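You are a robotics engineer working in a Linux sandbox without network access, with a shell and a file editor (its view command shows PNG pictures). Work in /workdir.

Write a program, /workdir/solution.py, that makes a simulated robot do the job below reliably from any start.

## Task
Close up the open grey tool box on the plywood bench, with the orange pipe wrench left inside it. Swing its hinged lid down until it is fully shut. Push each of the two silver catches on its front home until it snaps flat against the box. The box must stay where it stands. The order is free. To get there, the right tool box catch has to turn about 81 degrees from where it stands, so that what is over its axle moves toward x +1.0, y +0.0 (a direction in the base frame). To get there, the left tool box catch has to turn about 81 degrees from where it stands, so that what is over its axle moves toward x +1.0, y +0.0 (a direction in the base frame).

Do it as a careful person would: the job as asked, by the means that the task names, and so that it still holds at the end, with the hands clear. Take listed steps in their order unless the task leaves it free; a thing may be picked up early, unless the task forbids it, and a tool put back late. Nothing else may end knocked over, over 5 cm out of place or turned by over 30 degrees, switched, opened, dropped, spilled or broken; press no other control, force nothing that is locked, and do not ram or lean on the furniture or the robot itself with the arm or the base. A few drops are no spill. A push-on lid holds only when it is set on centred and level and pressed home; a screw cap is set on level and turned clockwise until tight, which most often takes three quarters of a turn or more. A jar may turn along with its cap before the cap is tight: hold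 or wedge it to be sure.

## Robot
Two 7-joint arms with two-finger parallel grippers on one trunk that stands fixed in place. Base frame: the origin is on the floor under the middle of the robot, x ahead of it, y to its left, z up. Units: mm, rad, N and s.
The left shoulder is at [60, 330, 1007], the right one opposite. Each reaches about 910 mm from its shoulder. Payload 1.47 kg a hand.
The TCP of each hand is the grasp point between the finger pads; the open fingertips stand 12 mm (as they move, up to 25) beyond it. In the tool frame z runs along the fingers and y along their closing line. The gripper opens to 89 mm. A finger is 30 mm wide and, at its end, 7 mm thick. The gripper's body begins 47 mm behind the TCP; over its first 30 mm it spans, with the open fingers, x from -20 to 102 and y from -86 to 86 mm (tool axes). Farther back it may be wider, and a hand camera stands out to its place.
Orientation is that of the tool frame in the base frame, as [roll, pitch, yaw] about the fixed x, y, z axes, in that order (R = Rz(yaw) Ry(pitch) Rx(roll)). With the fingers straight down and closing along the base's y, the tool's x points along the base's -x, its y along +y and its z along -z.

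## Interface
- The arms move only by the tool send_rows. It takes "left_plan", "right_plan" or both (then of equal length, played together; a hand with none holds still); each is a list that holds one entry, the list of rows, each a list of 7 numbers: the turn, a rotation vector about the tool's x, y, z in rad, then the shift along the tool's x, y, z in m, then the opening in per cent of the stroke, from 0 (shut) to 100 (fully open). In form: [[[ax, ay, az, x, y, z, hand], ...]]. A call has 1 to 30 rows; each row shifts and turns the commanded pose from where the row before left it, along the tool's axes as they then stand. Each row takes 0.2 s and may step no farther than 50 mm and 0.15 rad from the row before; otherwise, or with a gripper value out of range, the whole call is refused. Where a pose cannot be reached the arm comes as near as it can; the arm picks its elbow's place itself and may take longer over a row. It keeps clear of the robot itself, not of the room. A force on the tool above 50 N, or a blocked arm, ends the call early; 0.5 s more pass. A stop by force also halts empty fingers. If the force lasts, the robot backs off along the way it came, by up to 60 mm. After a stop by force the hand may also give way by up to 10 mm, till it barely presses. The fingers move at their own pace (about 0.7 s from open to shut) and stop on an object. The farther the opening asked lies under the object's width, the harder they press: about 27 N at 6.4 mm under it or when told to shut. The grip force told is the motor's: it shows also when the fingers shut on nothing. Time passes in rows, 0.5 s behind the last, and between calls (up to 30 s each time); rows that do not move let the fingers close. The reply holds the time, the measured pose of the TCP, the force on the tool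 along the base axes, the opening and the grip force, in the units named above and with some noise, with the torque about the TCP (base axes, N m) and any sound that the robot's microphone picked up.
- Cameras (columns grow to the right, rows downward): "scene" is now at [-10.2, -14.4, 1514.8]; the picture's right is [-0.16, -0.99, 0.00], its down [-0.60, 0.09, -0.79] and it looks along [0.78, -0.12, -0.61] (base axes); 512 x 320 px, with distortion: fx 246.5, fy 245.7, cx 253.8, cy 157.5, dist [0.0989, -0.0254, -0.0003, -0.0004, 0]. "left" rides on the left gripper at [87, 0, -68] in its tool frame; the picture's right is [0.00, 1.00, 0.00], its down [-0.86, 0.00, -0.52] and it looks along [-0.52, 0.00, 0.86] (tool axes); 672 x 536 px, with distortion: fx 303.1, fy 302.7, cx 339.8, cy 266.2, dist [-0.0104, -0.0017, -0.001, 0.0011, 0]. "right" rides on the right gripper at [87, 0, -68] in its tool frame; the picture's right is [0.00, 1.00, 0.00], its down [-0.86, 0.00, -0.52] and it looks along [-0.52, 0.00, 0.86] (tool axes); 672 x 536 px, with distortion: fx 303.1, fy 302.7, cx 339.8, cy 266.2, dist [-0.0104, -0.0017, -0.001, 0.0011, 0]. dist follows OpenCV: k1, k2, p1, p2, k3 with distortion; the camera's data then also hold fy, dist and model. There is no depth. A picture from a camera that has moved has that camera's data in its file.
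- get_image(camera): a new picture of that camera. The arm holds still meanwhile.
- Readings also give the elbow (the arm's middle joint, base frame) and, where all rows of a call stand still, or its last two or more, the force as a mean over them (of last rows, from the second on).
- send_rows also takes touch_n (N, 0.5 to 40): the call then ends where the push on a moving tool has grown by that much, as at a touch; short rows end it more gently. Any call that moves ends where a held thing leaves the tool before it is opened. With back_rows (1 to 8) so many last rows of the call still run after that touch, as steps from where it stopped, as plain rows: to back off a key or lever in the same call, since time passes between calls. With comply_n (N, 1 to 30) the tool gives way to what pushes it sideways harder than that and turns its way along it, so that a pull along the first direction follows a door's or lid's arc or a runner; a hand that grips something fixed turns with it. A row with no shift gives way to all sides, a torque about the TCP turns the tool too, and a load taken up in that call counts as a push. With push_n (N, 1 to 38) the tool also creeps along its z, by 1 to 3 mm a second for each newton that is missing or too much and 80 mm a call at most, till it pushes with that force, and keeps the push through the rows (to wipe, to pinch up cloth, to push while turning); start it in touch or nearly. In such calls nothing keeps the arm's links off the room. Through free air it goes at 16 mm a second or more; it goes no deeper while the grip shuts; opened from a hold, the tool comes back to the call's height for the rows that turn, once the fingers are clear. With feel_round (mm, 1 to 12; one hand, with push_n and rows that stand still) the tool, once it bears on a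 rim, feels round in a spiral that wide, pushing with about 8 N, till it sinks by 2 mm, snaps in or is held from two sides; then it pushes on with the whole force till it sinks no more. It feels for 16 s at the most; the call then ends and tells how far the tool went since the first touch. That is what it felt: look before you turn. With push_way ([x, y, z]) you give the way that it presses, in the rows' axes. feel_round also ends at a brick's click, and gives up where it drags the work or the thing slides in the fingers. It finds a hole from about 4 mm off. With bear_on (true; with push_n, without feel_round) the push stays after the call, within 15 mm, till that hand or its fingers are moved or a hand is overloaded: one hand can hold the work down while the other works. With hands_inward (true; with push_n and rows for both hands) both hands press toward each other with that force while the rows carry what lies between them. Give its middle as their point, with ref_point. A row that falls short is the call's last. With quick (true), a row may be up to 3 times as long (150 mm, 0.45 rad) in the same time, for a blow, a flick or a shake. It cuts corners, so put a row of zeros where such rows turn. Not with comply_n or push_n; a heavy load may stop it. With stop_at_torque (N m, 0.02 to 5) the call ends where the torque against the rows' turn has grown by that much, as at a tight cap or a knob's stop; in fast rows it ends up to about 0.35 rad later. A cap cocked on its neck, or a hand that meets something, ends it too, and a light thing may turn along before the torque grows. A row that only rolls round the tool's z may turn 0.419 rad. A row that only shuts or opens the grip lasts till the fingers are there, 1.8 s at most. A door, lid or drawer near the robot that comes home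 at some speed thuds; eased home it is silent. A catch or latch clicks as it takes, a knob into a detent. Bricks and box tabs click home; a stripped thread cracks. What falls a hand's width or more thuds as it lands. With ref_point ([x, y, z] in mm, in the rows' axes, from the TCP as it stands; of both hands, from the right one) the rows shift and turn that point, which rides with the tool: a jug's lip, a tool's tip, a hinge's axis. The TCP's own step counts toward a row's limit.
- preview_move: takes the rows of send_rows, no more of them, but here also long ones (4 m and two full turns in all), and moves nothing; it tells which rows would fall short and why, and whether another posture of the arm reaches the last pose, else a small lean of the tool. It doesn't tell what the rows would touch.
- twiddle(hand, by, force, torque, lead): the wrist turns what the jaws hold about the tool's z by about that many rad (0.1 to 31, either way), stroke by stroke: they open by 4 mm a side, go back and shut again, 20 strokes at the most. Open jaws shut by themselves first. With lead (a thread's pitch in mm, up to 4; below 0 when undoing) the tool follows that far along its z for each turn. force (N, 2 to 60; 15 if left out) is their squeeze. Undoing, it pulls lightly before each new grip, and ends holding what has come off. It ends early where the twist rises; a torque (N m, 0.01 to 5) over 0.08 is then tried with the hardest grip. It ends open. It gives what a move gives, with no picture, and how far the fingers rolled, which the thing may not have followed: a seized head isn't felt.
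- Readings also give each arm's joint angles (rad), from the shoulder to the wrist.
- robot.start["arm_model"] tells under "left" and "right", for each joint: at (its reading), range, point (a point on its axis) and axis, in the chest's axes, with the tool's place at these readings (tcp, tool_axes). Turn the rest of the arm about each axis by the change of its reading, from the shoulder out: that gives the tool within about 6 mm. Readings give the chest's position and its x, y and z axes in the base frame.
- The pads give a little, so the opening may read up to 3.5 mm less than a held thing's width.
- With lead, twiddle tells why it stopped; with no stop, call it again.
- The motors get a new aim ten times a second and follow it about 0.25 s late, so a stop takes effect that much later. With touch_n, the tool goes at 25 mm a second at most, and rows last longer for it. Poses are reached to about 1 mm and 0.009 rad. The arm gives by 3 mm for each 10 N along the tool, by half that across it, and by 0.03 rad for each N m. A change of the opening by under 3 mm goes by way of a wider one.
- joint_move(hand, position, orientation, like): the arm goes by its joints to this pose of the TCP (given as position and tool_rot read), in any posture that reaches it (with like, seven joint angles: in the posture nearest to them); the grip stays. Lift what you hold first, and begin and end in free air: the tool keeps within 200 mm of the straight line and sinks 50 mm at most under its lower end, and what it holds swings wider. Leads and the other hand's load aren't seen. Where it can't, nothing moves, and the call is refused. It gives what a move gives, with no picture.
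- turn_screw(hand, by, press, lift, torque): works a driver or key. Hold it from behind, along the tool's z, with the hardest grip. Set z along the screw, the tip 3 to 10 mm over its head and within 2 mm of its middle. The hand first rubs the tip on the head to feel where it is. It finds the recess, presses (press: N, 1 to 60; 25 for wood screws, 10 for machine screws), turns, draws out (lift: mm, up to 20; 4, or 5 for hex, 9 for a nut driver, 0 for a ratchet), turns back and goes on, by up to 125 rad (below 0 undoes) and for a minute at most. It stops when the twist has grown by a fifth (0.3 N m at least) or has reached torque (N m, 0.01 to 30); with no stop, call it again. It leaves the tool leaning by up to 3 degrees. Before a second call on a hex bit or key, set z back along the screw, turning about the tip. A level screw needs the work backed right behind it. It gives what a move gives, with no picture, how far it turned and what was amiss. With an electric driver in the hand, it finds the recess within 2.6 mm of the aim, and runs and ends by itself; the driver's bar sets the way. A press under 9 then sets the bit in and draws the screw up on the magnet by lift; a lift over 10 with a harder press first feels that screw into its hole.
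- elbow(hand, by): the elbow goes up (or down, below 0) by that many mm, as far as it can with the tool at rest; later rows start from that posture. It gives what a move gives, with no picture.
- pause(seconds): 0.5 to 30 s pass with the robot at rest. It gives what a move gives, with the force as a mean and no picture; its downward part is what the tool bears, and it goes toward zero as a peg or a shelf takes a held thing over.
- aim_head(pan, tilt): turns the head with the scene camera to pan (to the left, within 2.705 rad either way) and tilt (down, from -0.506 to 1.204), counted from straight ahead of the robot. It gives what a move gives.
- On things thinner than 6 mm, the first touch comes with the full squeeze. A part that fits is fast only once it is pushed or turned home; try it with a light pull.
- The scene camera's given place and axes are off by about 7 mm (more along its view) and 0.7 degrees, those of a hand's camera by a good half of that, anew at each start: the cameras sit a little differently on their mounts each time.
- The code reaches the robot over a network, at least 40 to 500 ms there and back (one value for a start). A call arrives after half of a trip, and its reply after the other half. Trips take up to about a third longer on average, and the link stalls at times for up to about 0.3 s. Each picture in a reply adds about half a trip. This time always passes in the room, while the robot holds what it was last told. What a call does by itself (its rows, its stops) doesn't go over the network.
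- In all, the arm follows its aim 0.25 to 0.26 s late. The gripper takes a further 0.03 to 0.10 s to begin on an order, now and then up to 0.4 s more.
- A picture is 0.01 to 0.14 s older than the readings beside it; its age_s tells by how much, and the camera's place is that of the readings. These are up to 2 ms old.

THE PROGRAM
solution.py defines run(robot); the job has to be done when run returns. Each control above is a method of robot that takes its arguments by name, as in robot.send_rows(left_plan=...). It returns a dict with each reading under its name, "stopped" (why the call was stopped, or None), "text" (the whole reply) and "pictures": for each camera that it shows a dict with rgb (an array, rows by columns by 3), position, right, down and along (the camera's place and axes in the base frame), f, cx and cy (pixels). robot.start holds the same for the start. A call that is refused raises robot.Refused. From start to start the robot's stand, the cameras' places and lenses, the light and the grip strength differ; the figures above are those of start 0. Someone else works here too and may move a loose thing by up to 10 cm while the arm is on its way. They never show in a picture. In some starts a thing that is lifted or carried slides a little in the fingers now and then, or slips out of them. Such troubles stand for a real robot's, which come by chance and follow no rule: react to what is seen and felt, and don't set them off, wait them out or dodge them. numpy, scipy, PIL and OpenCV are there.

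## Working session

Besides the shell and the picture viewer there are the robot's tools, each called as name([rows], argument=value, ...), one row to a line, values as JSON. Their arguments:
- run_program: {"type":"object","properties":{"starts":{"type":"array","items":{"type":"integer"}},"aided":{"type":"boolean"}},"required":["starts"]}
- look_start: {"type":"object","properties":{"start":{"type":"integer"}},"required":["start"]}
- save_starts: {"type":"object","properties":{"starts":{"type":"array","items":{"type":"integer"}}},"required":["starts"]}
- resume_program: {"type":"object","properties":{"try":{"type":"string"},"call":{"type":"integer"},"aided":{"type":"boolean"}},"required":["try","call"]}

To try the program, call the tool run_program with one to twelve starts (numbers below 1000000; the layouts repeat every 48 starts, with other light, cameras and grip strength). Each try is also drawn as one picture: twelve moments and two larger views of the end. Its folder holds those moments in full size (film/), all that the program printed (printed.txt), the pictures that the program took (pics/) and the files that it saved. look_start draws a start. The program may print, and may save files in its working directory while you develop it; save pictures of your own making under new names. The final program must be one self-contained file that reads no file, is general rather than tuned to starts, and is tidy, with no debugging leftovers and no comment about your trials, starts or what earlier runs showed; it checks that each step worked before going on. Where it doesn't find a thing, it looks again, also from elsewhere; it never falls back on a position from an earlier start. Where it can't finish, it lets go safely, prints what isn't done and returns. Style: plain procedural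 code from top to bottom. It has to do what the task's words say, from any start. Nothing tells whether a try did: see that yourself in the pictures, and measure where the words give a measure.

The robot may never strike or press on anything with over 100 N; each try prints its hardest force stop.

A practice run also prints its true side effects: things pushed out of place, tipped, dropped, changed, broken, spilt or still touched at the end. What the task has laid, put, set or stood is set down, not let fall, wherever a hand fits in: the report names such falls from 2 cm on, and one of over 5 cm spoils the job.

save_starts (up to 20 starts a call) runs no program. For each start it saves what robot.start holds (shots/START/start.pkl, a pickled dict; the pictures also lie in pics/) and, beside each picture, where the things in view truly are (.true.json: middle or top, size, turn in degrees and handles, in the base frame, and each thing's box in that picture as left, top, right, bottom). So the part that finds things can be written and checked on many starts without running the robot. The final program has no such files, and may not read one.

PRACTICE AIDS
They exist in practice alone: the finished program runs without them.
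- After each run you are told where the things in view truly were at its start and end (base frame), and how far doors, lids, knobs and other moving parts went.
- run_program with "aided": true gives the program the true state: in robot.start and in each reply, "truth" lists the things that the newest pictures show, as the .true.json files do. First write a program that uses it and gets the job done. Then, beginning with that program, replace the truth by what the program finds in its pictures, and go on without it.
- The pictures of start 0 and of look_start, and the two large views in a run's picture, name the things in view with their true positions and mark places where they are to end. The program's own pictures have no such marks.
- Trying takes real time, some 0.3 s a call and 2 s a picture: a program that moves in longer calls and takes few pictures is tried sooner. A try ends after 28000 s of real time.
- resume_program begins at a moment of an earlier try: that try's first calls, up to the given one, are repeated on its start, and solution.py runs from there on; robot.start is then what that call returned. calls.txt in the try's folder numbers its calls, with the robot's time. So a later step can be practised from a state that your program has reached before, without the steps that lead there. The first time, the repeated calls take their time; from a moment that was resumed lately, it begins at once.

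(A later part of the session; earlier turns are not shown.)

```bash
cd /workdir && ls && cat aided.py && cat geo.py && cat mont.py && cat zoom.py
```

```text
aided.py
geo.py
kin.py
lib.py
m.png
mont.py
pics
runs
shots
solution.py
start0
t1.py
t2.py
t3.py
t4.py
t5.py
tab.py
zoom.py
import warnings, pickle
import numpy as np
from scipy.spatial.transform import Rotation
warnings.simplefilter('ignore')

HINGE = np.array([106.0, 0.0, 124.0])
HALF_LENGTH = 200.0
RIM = 123.0
LID_HEIGHT = 52.0
CATCH_AXLE = {"right": np.array([-107.5, -112.0, 92.0]), "left": np.array([-107.5, 112.0, 92.0])}
STROKE = 89.0
LOG = []
state = {}

def turn(axis, degrees):
    return Rotation.from_euler(axis, degrees, degrees=True).as_matrix()

def pose_of(reply, hand):
    return np.array(reply[hand + "_position"], float), Rotation.from_euler("xyz", reply[hand + "_tool_rot"]).as_matrix()

def frame(z, x):
    z = np.array(z, float) / np.linalg.norm(z)
    x = np.array(x, float) - z * np.dot(x, z)
    x /= np.linalg.norm(x)
    return np.column_stack([x, np.cross(z, x), z])

def placed(box, point, axes):
    R = turn("z", box[3])
    return box[:3] + R @ point, R @ axes

def rows_between(a, b, opening, count):
    spin = Rotation.from_matrix(a[1].T @ b[1]).as_rotvec() / count
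    shift = (b[0] - a[0]) / count / 1000
    return [[*map(float, spin), *map(float, (a[1] @ Rotation.from_rotvec(spin * i).as_matrix()).T @ shift), float(opening)] for i in range(count)]

def row_count(a, b, step):
    angle = Rotation.from_matrix(a[1].T @ b[1]).magnitude()
    return int(max(1, np.ceil(np.linalg.norm(b[0] - a[0]) / step), np.ceil(angle / 0.12)))

def tell(tag, hand):
    r = state['r']
    T={t['name']:t for t in r.get('truth',[])}
    print(f"{r['time']:5.1f}",tag,hand[0],r[hand+'_position'],'F',r[hand+'_ft_force'],r[hand+'_opening'],[t.get('now',t['centre']) for k,t in T.items() if 'box' in k],r.get('heard',''),r['stopped'] or '')

def move(robot, hand, poses, opening, step=40.0, tag='', **options):
    at = pose_of(state['r'], hand); rows = []
    for goal, op in zip(poses, np.broadcast_to(opening, len(poses))):
        rows += rows_between(at, goal, op, row_count(at, goal, step)); at = goal
    for i in range(0, len(rows), 30):
        state['r'] = robot.send_rows(**{hand + "_plan": [rows[i:i + 30]]}, **options)
        if state['r']['stopped']: break
    tell(tag+' %.1f'%np.linalg.norm(pose_of(state['r'],hand)[0]-at[0]), hand)
    return state['r']

def nudge(robot, hand, shift, opening, count, tag='', **options):
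    p, R = pose_of(state['r'], hand)
    state['r'] = robot.send_rows(**{hand + "_plan": [rows_between((p, R), (p + shift, R), opening, count)]}, **options)
    tell(tag, hand)
    return state['r']

def jump(robot, hand, goal, like):
    state['r'] = robot.joint_move(hand=hand, position=goal[0].tolist(), orientation=Rotation.from_matrix(goal[1]).as_euler("xyz").tolist(), like=like)
    tell('jump', hand); print('     ',state['r'][hand+'_joint angles'])

def truth_box(r, old=None):
    T={t['name']:t for t in r['truth']}
    if 'tool box lid' not in T: return old
    l=T['tool box lid']; yaw=np.degrees(np.arctan2(-l['axis'][0],l['axis'][1]))
    return np.r_[np.array(l['pivot'])-turn('z',yaw)@HINGE,yaw]

def look(robot, cams, old, tag):
    pics={}; tr={}
    for c in cams:
        r=robot.get_image(camera=c); pics[c]=r['pictures'][c]
        tr.update({t['name']:t for t in r['truth']})
    LOG.append(dict(tag=tag,pics=pics,truth=list(tr.values()),reply={k:v for k,v in state['r'].items() if k not in('pictures','truth')}))
    box=truth_box({'truth':tr.values()},old); print('   look',tag,box.round(1))
    return box

DOWN = frame([0, 0, -1], [-1, 0, 0])
def lookout(box, hand):
    return box[:3] + [-170, 135 if hand == 'left' else -135, 400], DOWN

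def both(robot, box):
    move2(robot,[{h:lookout(box,h) for h in SIDE}],100,tag='both')

SIDE={'left':1,'right':-1}
def beside_lid(box, hand, angle, gap):
    s = SIDE[hand]
    R = frame([0.55, -0.76 * s, -0.34], [0, 0, 1])
    corner = R @ [15, 7 * s, 25]
    return placed(box, HINGE + turn('y', angle) @ [-160, s * (HALF_LENGTH + gap), 24] - corner, R)

def move2(robot, poses, opening, step=40.0, tag='', **options):
    at = {h: pose_of(state['r'], h) for h in SIDE}; rows = {h: [] for h in SIDE}
    for goal in poses:
        n = max(row_count(at[h], goal[h], step) for h in SIDE)
        for h in SIDE: rows[h] += rows_between(at[h], goal[h], opening, n)
        at = goal
    for i in range(0, len(rows['left']), 30):
        state['r'] = robot.send_rows(**{h + "_plan": [rows[h][i:i + 30]] for h in SIDE}, **options)
        if state['r']['stopped']: break
    for h in SIDE: tell(tag+' %s'%(pose_of(state['r'],h)[0]-at[h][0]).round(1), h)
    extra=[l for l in state['r']['text'].split('\n') if not l.startswith(('left','right','chest','head','time'))]
    if extra: print('      ',extra)
    return state['r']

def close_lid(robot, box):
    pair = lambda a, gap: {h: beside_lid(box, h, a, gap) for h in SIDE}
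    wide = {h:(p+[-150,0,110],R) for h,(p,R) in pair(105,90).items()}
    move2(robot, [wide, pair(105, 90)], 0, tag='wide')
    print('     ',[state['r'][h+'_joint angles'] for h in SIDE])
    box = look(robot, ['scene'], box, 'ready')
    move2(robot, [pair(105, 30), pair(105, 10)], 0, step=15, tag='near')
    now = lambda: {h: pose_of(state['r'], h) for h in SIDE}
    move2(robot, [now()]*8, 0, tag='pinch', push_n=8, hands_inward=True)
    def arc(angles, start):
        at=now(); p0=pair(start,0)
        return [{h:(at[h][0]+pair(a,0)[h][0]-p0[h][0], at[h][1]) for h in SIDE} for a in angles]
    move2(robot, arc(np.linspace(105,55,16)[1:],105), 0, tag='swing', push_n=8, hands_inward=True)
    move2(robot, arc(np.linspace(55,5,16)[1:],55), 0, tag='swing', push_n=8, hands_inward=True)
    move2(robot, arc(np.linspace(5,-2,12)[1:],5), 0, tag='home', push_n=8, hands_inward=True)
    move2(robot, [pair(0,15)], 0, step=5, tag='open')
    move2(robot, [pair(0,50), {h:(p+[-50,0,130],R) for h,(p,R) in pair(0,50).items()}], 0, tag='away')
    return box

def at_catch(box, hand, point):
    R = turn('z', 15*SIDE[hand]) @ turn('y', -33) @ DOWN
    return placed(box, CATCH_AXLE[hand] + point - R @ [-15, 0, 23], R)

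def arc(angle):
    return turn('y', -angle) @ [0, 0, 48]

def close_catch(robot, box, hand):
    move(robot, hand, [at_catch(box, hand, [-90,0,130])], 0, tag='over')
    box = look(robot, ['left' if hand=='right' else 'right','scene'], box, 'over_'+hand)
    move(robot, hand, [at_catch(box, hand, [-90,0,40]), at_catch(box, hand, [-85,0,-20])], 0, step=20, tag='front')
    print('     ',state['r'][hand+'_joint angles'])
    move(robot, hand, [at_catch(box, hand, arc(a)) for a in (115, 95, 80, 65, 50, 38, 26)], 0, step=8, tag='arc')
    for i in range(12):
        r=nudge(robot, hand, turn('z',box[3])@[2.5,0,0], 0, 2, tag='push', touch_n=2)
        if 'click' in r['text'] or r['stopped']: break
    move(robot, hand, [at_catch(box, hand, [-50,0,60]), at_catch(box, hand, [-70,0,150]), lookout(box,hand)], [0,0,100], tag='back')
    return box

def run(robot):
    state['r']=robot.start
    try:
        box=truth_box(robot.start)
        LOG.append(dict(tag='start',pics=robot.start['pictures'],truth=robot.start['truth'],reply={k:v for k,v in robot.start.items() if k not in('pictures','truth')}))
        c=box[:3]+[0,0,150]-robot.start['pictures']['scene']['position']
        state['r']=robot.aim_head(pan=float(np.arctan2(c[1],c[0])),tilt=float(np.arctan2(-c[2],np.hypot(c[0],c[1]))))
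        both(robot,box)
        box=look(robot,['left','right','scene'],box,'open')
        box=close_lid(robot,box)
        both(robot,box)
        box=look(robot,['left','right','scene'],box,'shut')
        for h in ('right','left'): box=close_catch(robot,box,h)
        box=look(robot,['left','right','scene'],box,'end')
    finally:
        pickle.dump(LOG,open('log.pkl','wb'))
import numpy as np, cv2, pickle
def project(pic,P):
    P=np.asarray(P,float).reshape(-1,3)-pic['position']
    z=P@pic['along']; x=P@pic['right']/z; y=P@pic['down']/z
    k1,k2,p1,p2,k3=pic['dist']; r=x*x+y*y; g=1+k1*r+k2*r*r+k3*r**3
    return np.c_[pic['f']*(x*g+2*p1*x*y+p2*(r+2*x*x))+pic['cx'], pic['fy']*(y*g+p1*(r+2*y*y)+2*p2*x*y)+pic['cy']]
def ray(pic,u,v):
    K=np.array([[pic['f'],0,pic['cx']],[0,pic['fy'],pic['cy']],[0,0,1]])
    x,y=cv2.undistortPoints(np.array([[[u,v]]],float),K,np.array(pic['dist'],float))[0,0]
    return pic['right']*x+pic['down']*y+pic['along']
def onplane(pic,u,v,ax,val):
    d=ray(pic,u,v); return pic['position']+d*(val-pic['position'][ax])/d[ax]
import cv2,glob,numpy as np,sys
f=sorted(glob.glob(sys.argv[1]+'/pics/*'+sys.argv[2]+'.png'))
f=[x for x in f if '/000_' not in x]
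if len(sys.argv)>3: f=f[int(sys.argv[3]):int(sys.argv[4])]
print([x.split('/')[-1] for x in f])
ims=[cv2.resize(cv2.imread(x),(672,536)) if 'scene' not in x else cv2.copyMakeBorder(cv2.resize(cv2.imread(x),(672,420)),0,116,0,0,0) for x in f]
n=2 if len(ims)<=4 else 3
while len(ims)%n: ims.append(ims[0]*0)
cv2.imwrite('/workdir/m.png',np.vstack([np.hstack(ims[i:i+n]) for i in range(0,len(ims),n)]))
import cv2,numpy as np,sys
def crop(f,x0,y0,w,h,s):
    im=cv2.imread(f)[y0:y0+h,x0:x0+w]
    im=cv2.resize(im,None,fx=s,fy=s,interpolation=cv2.INTER_CUBIC)
    for x in range((x0//20+1)*20,x0+w,20):
        X=int((x-x0+.5)*s); cv2.line(im,(X,0),(X,8),(0,0,255)); cv2.putText(im,str(x),(X-12,20),0,.4,(0,0,255))
    for y in range((y0//20+1)*20,y0+h,20):
        Y=int((y-y0+.5)*s); cv2.line(im,(0,Y),(8,Y),(0,0,255)); cv2.putText(im,str(y),(10,Y+4),0,.4,(0,0,255))
    return im
if __name__=='__main__':
    d='runs/004_start4/pics/'
    a=[crop(d+'004_right.png',120,100,160,120,5),crop(d+'006_right.png',35,75,160,120,5),crop(d+'011_right.png',380,45,160,120,5),crop(d+'015_right.png',170,140,160,120,5)]
    cv2.imwrite('m.png',np.vstack([np.hstack(a[:2]),np.hstack(a[2:])]))
```

```bash
cd /workdir && ls runs runs/011_start101 && cat runs/011_start101/printed.txt | head -60; cat shots/0/pics/000_scene.true.json
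```

```text
runs:
003_start3
004_start4
005_start0
006_start0
007_start9
008_start9
009_start9
010_start2
011_start100
011_start101
011_start102
011_start103
011_start104
011_start105

runs/011_start101:
calls.txt
film
film.png
log.pkl
pics
printed.txt
solution.py
  3.2 both [ 0.  -0.2  0.1] l [480.0, 194.8, 1160.1] F [0.3, -1.0, -0.6] 88.8 [105.0, 72.7, 72.7, [650.0, 60.0, 821.0]]  
  3.2 both [ 0.3 -0.6 -0.6] r [480.3, -75.6, 1159.4] F [-0.3, -0.8, -0.6] 88.8 [105.0, 72.7, 72.7, [650.0, 60.0, 821.0]]  
   look open [650.  60. 760.  -0.]
 10.8 wide [ 0.6 -0.1  1.6] l [810.1, 377.2, 1028.4] F [0.3, -0.4, -0.5] 0.3 [105.0, 72.7, 72.7]  
 10.8 wide [-0.5 -0.7  2.6] r [809.0, -258.0, 1029.4] F [0.7, 0.5, 0.1] 0.0 [105.0, 72.7, 72.7]  
      [[0.15, 0.948, -0.916, 1.173, 1.937, 1.559, -1.819], [0.096, 0.674, -0.332, 1.353, 1.6, 1.108, -1.883]]
   look ready [650.  60. 760.  -0.]
 14.0 near [-0.2  0.4 -0.8] l [809.3, 297.7, 1026.0] F [-0.4, 0.2, 0.1] 0.3 [105.0, 72.7, 72.7, [650.0, 60.0, 821.0]]  
 14.0 near [ 0.6 -0.2 -1.1] r [810.1, -177.5, 1025.7] F [-0.2, 0.0, -0.2] 0.0 [105.0, 72.7, 72.7, [650.0, 60.0, 821.0]]  
 16.3 pinch [ -0.5 -16.6  -0.4] l [808.8, 281.1, 1025.6] F [-0.6, 6.6, 0.5] 0.3 [105.0, 72.7, 72.7, [650.0, 60.0, 821.0]]  
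 16.3 pinch [ 0.1 16.2  0.2] r [810.2, -161.3, 1025.9] F [-3.3, -7.1, -0.4] 0.0 [105.0, 72.7, 72.7, [650.0, 60.0, 821.0]]  
 20.1 swing [-0.1 -0.4  0.5] l [672.0, 280.7, 1022.6] F [-1.8, 8.6, 0.6] 0.3 [55.1, 72.8, 72.8, [650.0, 60.0, 821.0]]  
 20.1 swing [1.3 0.8 1.6] r [674.8, -160.5, 1024.0] F [0.2, -7.8, 1.4] 0.0 [55.1, 72.8, 72.8, [650.0, 60.0, 821.0]]  
 23.9 swing [-0.7 -0.4 -0.1] l [586.1, 280.3, 915.5] F [0.5, 6.9, -3.3] 0.3 [3.1, 72.9, 72.9, [650.0, 60.0, 821.0]]  
 23.9 swing [-0.8 -0.2 -1.8] r [588.8, -160.7, 915.2] F [-0.3, -8.0, -1.6] 0.0 [3.1, 72.9, 72.9, [650.0, 60.0, 821.0]]  
 26.9 home [2.  0.8 4.2] l [584.7, 281.1, 900.2] F [0.1, 7.1, 5.7] 0.3 [-0.0, 73.0, 73.0, [650.0, 60.0, 821.0]] thud 
 26.9 home [ 1.9 -0.4  5.7] r [587.3, -161.1, 901.4] F [0.6, -8.2, 5.0] 0.0 [-0.0, 73.0, 73.0, [650.0, 60.0, 821.0]] thud 
       ['heard: thud']
 28.6 open [-1.2 -6.6 -2.6] l [583.7, 295.7, 899.8] F [0.1, 0.5, -0.3] 0.3 [-0.0, 73.0, 73.0, [650.0, 60.0, 821.0]]  
 28.6 open [-2.9  7.  -4.2] r [582.0, -175.3, 898.2] F [1.0, -0.4, 0.4] 0.0 [-0.0, 73.0, 73.0, [650.0, 60.0, 821.0]]  
 30.7 away [-0.4  0.1 -0. ] l [534.5, 337.4, 1032.4] F [-0.7, -0.1, 0.0] 0.3 [-0.0, 73.0, 73.0, [650.0, 60.0, 821.0]]  
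 30.7 away [ 0.4 -0.3 -1. ] r [535.3, -217.6, 1031.4] F [-0.4, -0.1, -0.1] 0.0 [-0.0, 73.0, 73.0, [650.0, 60.0, 821.0]]  
 35.6 both [ 0.4  0.2 -0.6] l [480.4, 195.2, 1159.4] F [0.0, 0.0, 0.3] 88.5 [-0.0, 73.0, 73.0, [650.0, 60.0, 821.0]]  
 35.6 both [1.2 0.4 1.6] r [481.2, -74.6, 1161.6] F [-0.1, 0.2, 0.2] 88.7 [-0.0, 73.0, 73.0, [650.0, 60.0, 821.0]]  
   look shut [650.  60. 760.  -0.]
 38.5 over 0.9 r [427.8, -45.1, 992.4] F [0.1, -0.1, -0.4] 0.0 [-0.0, 73.0, 73.0, [650.0, 60.0, 821.0]]  
   look over_right [650.  60. 760.  -0.]
 41.8 front 1.7 r [433.8, -46.5, 844.4] F [-0.3, -0.4, 0.1] 0.0 [-0.0, 73.0, 73.0, [650.0, 60.0, 821.0]]  
      [0.459, 0.103, 0.328, 2.4, -1.061, 0.613, -1.215]
 46.3 arc 1.1 r [496.9, -45.5, 905.2] F [0.0, -0.2, -0.1] 0.0 [-0.0, 14.1, 73.1, [650.0, 60.0, 821.0]]  
 47.4 push r [499.1, -45.5, 905.5] F [-0.4, -0.3, -0.5] 0.0 [-0.0, 12.0, 73.1, [650.0, 60.0, 821.0]]  
 48.6 push r [501.4, -46.5, 905.8] F [-0.6, 0.8, 0.4] 0.0 [-0.0, 10.1, 73.1, [650.0, 60.0, 821.0]]  
 49.7 push r [504.0, -46.2, 905.4] F [-0.4, 0.4, 0.3] 0.0 [-0.0, 0.1, 73.2, [650.0, 60.0, 821.0]] click 
 52.4 back 1.0 r [479.7, -74.7, 1160.9] F [-0.1, 0.8, -0.1] 88.3 [-0.0, 0.1, 73.2, [650.0, 60.0, 821.0]]  
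 54.4 over 0.7 l [428.6, 164.9, 993.2] F [-0.3, -0.4, -0.3] 0.0 [-0.0, 0.1, 73.2, [650.0, 60.0, 821.0]]  
   look over_left [650.  60. 760.  -0.]
 57.7 front 1.0 l [434.0, 166.1, 843.2] F [-0.2, 0.5, -0.4] 0.0 [-0.0, 0.1, 73.2, [650.0, 60.0, 821.0]]  
      [0.698, -0.119, -0.225, 2.669, -1.253, 0.421, -1.272]
 62.2 arc 1.2 l [496.1, 165.1, 906.5] F [-1.4, 0.4, 0.6] 0.0 [-0.0, 0.1, 14.2, [650.0, 60.0, 821.0]]  
 63.3 push l [498.6, 165.2, 906.6] F [-0.8, -0.1, -1.0] 0.0 [-0.0, 0.1, 12.1, [650.0, 60.0, 821.0]]  
 64.5 push l [501.2, 165.2, 906.6] F [-0.1, -0.7, -0.7] 0.0 [-0.0, 0.0, 10.0, [650.0, 60.0, 821.0]]  
 65.6 push l [503.9, 165.2, 906.5] F [-0.4, 0.1, -0.2] 0.0 [-0.0, 0.0, 0.1, [650.0, 60.0, 821.0]] click 
 68.3 back 0.5 l [480.3, 195.4, 1160.2] F [0.4, 0.6, 0.4] 88.5 [-0.0, 0.0, 0.1, [650.0, 60.0, 821.0]]  
   look end [650.  60. 760.  -0.]
{"time_s": 0.0, "things": [{"name": "tool box lid", "centre": [824.0, 60.0, 979.0], "handles": [[817.0, 60.0, 1089.0]], "moves": "turns", "axis": [0.0, 1.0, 0.0], "pivot": [756.0, 60.0, 884.0], "now": 105.0, "shut_open": [0.0, 105.0], "box": [137, 111, 253, 174]}, {"name": "right tool box catch", "centre": [513.0, -52.0, 858.0], "handles": [[483.0, -52.0, 860.0]], "moves": "turns", "axis": [0.0, -1.0, 0.0], "pivot": [543.0, -52.0, 852.0], "now": 72.7, "shut_open": [0.0, 110.0], "box": [231, 212, 244, 228]}, {"name": "left tool box catch", "centre": [513.0, 172.0, 858.0], "handles": [[483.0, 172.0, 860.0]], "moves": "turns", "axis": [0.0, -1.0, 0.0], "pivot": [543.0, 172.0, 852.0], "now": 72.7, "shut_open": [0.0, 110.0], "box": [158, 221, 174, 238]}]}
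```

```bash
cd /workdir && cat > show.py <<'EOF'
import pickle,sys,cv2,numpy as np
log=pickle.load(open(sys.argv[1]+'/log.pkl','rb'))
ims=[]
for e in log:
    if e['tag'] in sys.argv[2:]:
        for c,p in e['pics'].items():
            im=p['rgb'][:,:,::-1].copy()
            if c=='scene': im=cv2.copyMakeBorder(cv2.resize(im,(672,420)),0,116,0,0,0)
            cv2.putText(im,e['tag']+' '+c,(5,20),0,.7,(0,0,255),2)
            ims.append(im)
n=3
while len(ims)%n: ims.append(ims[0]*0)
cv2.imwrite('m.png',np.vstack([np.hstack(ims[i:i+n]) for i in range(0,len(ims),n)]))
EOF
python show.py runs/011_start101 start open shut
```

```text
(no output)
```

View /workdir/m.png

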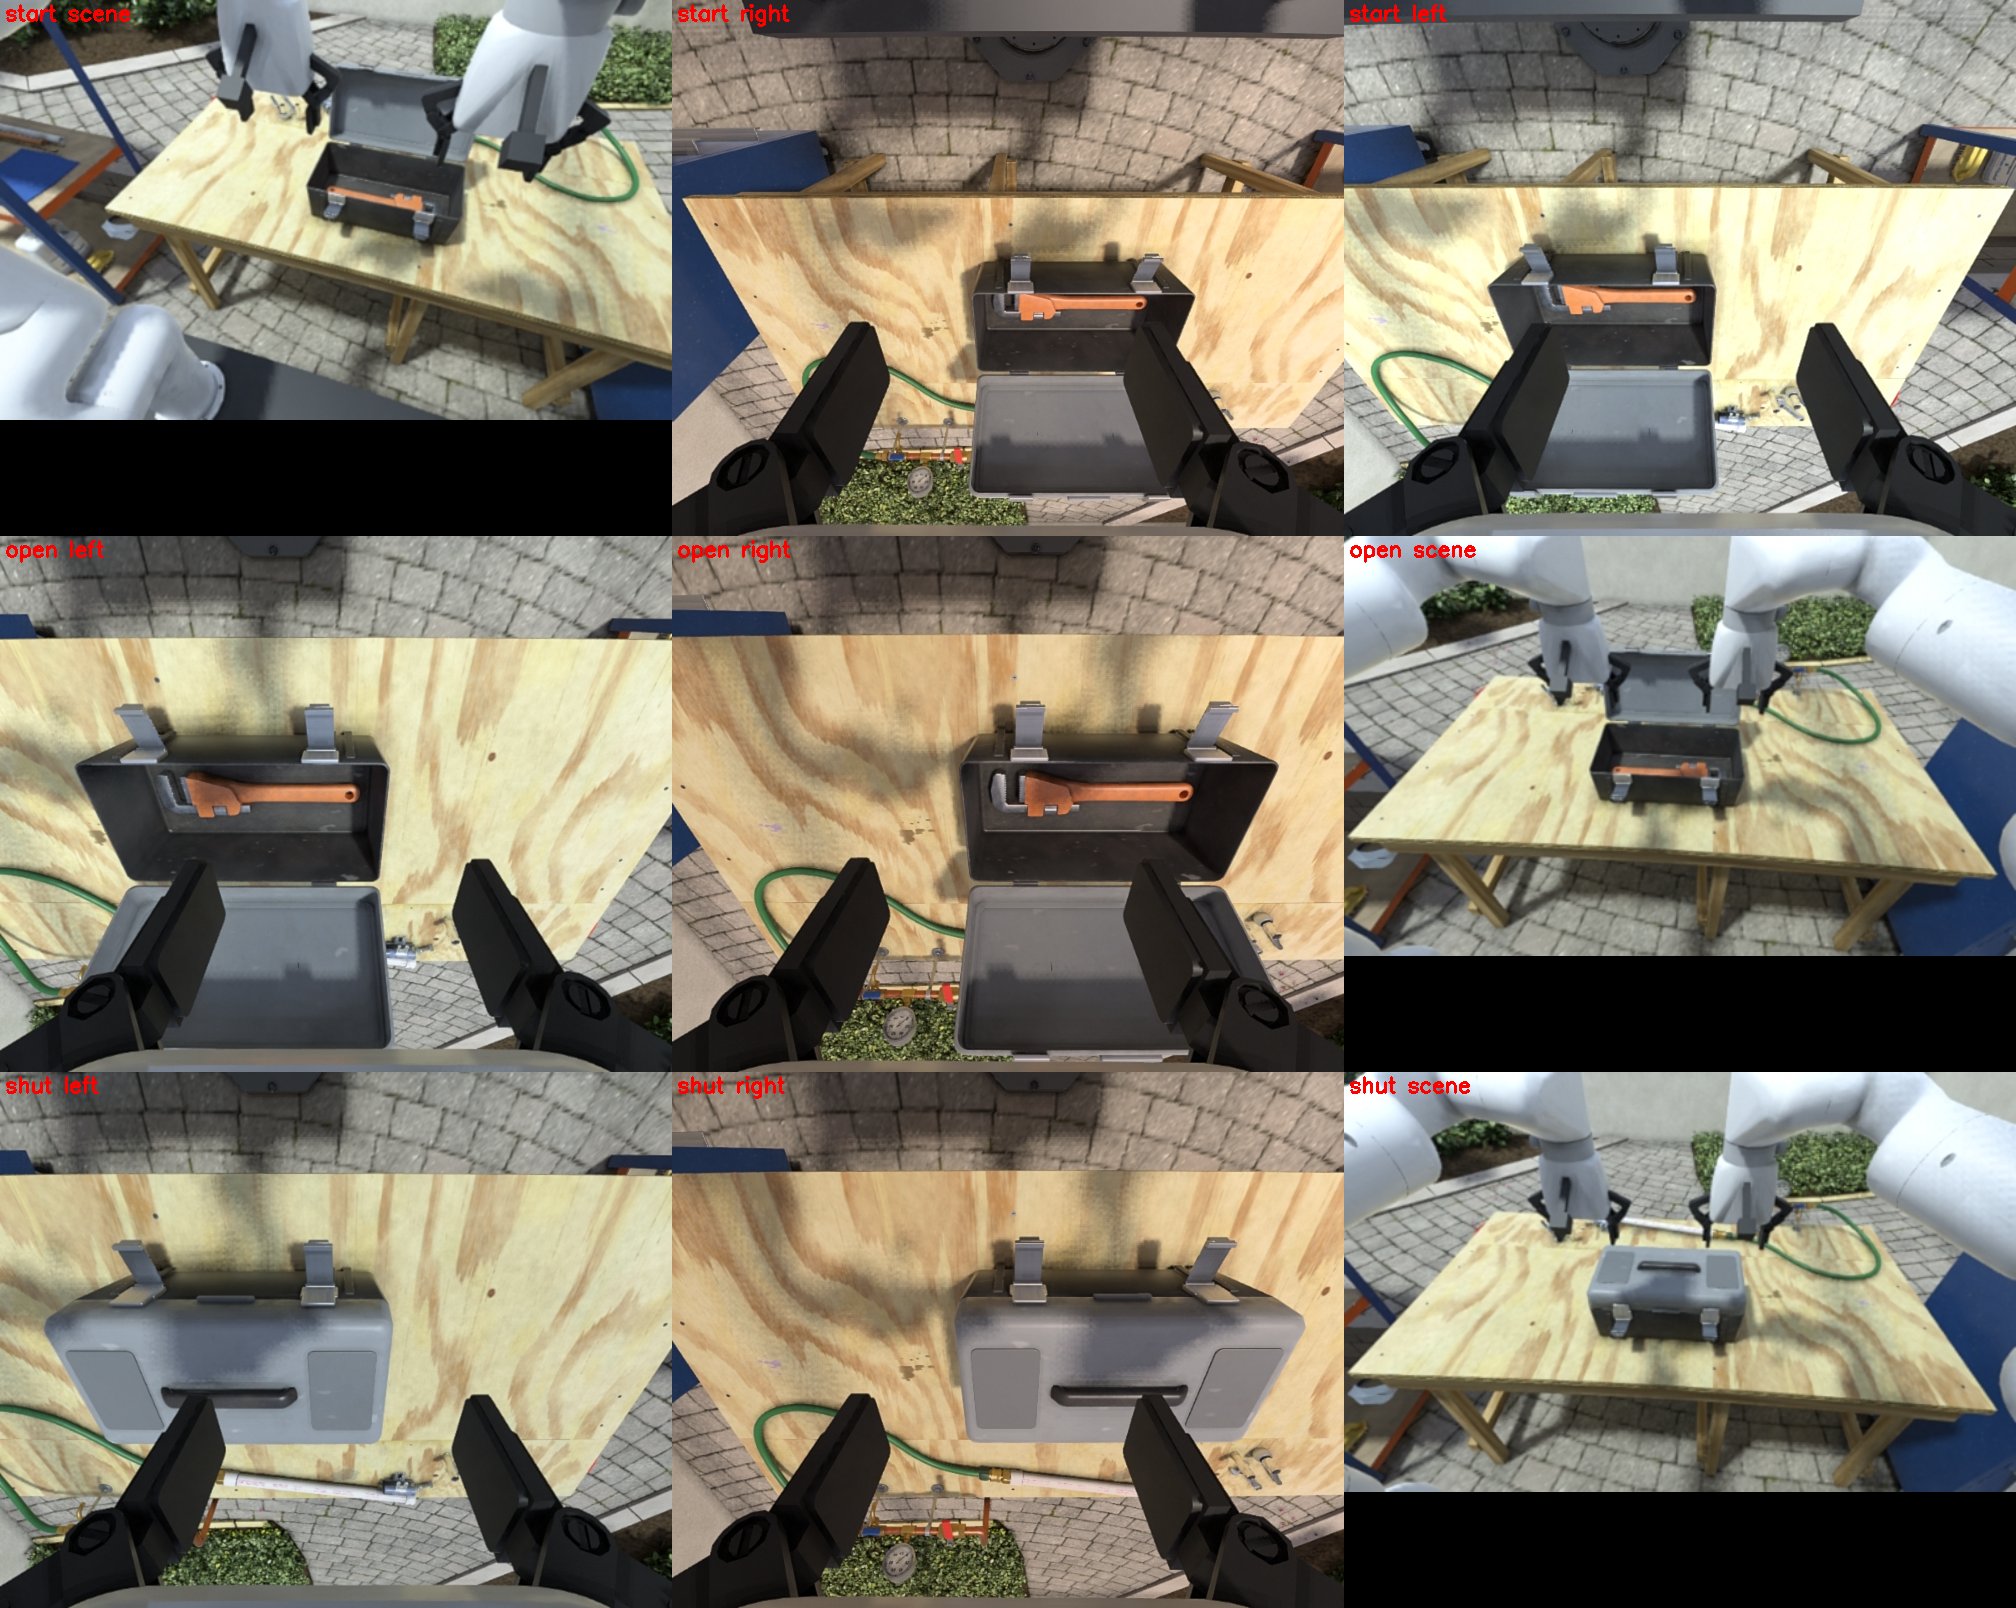

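```bash
cd /workdir && python show.py runs/011_start103 ready over_right over_left end && cp m.png m1.png && python - <<'EOF'
import pickle,numpy as np,cv2
from geo import *
ims=[]
for s in range(36):
    st=pickle.load(open(f'shots/{s}/start.pkl','rb'))
    p=st['pictures']['right' if s%2 else 'left']
    ims.append(cv2.resize(p['rgb'][:,:,::-1],(336,268),interpolation=cv2.INTER_AREA))
cv2.imwrite('m2.png',np.vstack([np.hstack(ims[i:i+6]) for i in range(0,36,6)]))
EOF
```

```text
(no output)
```

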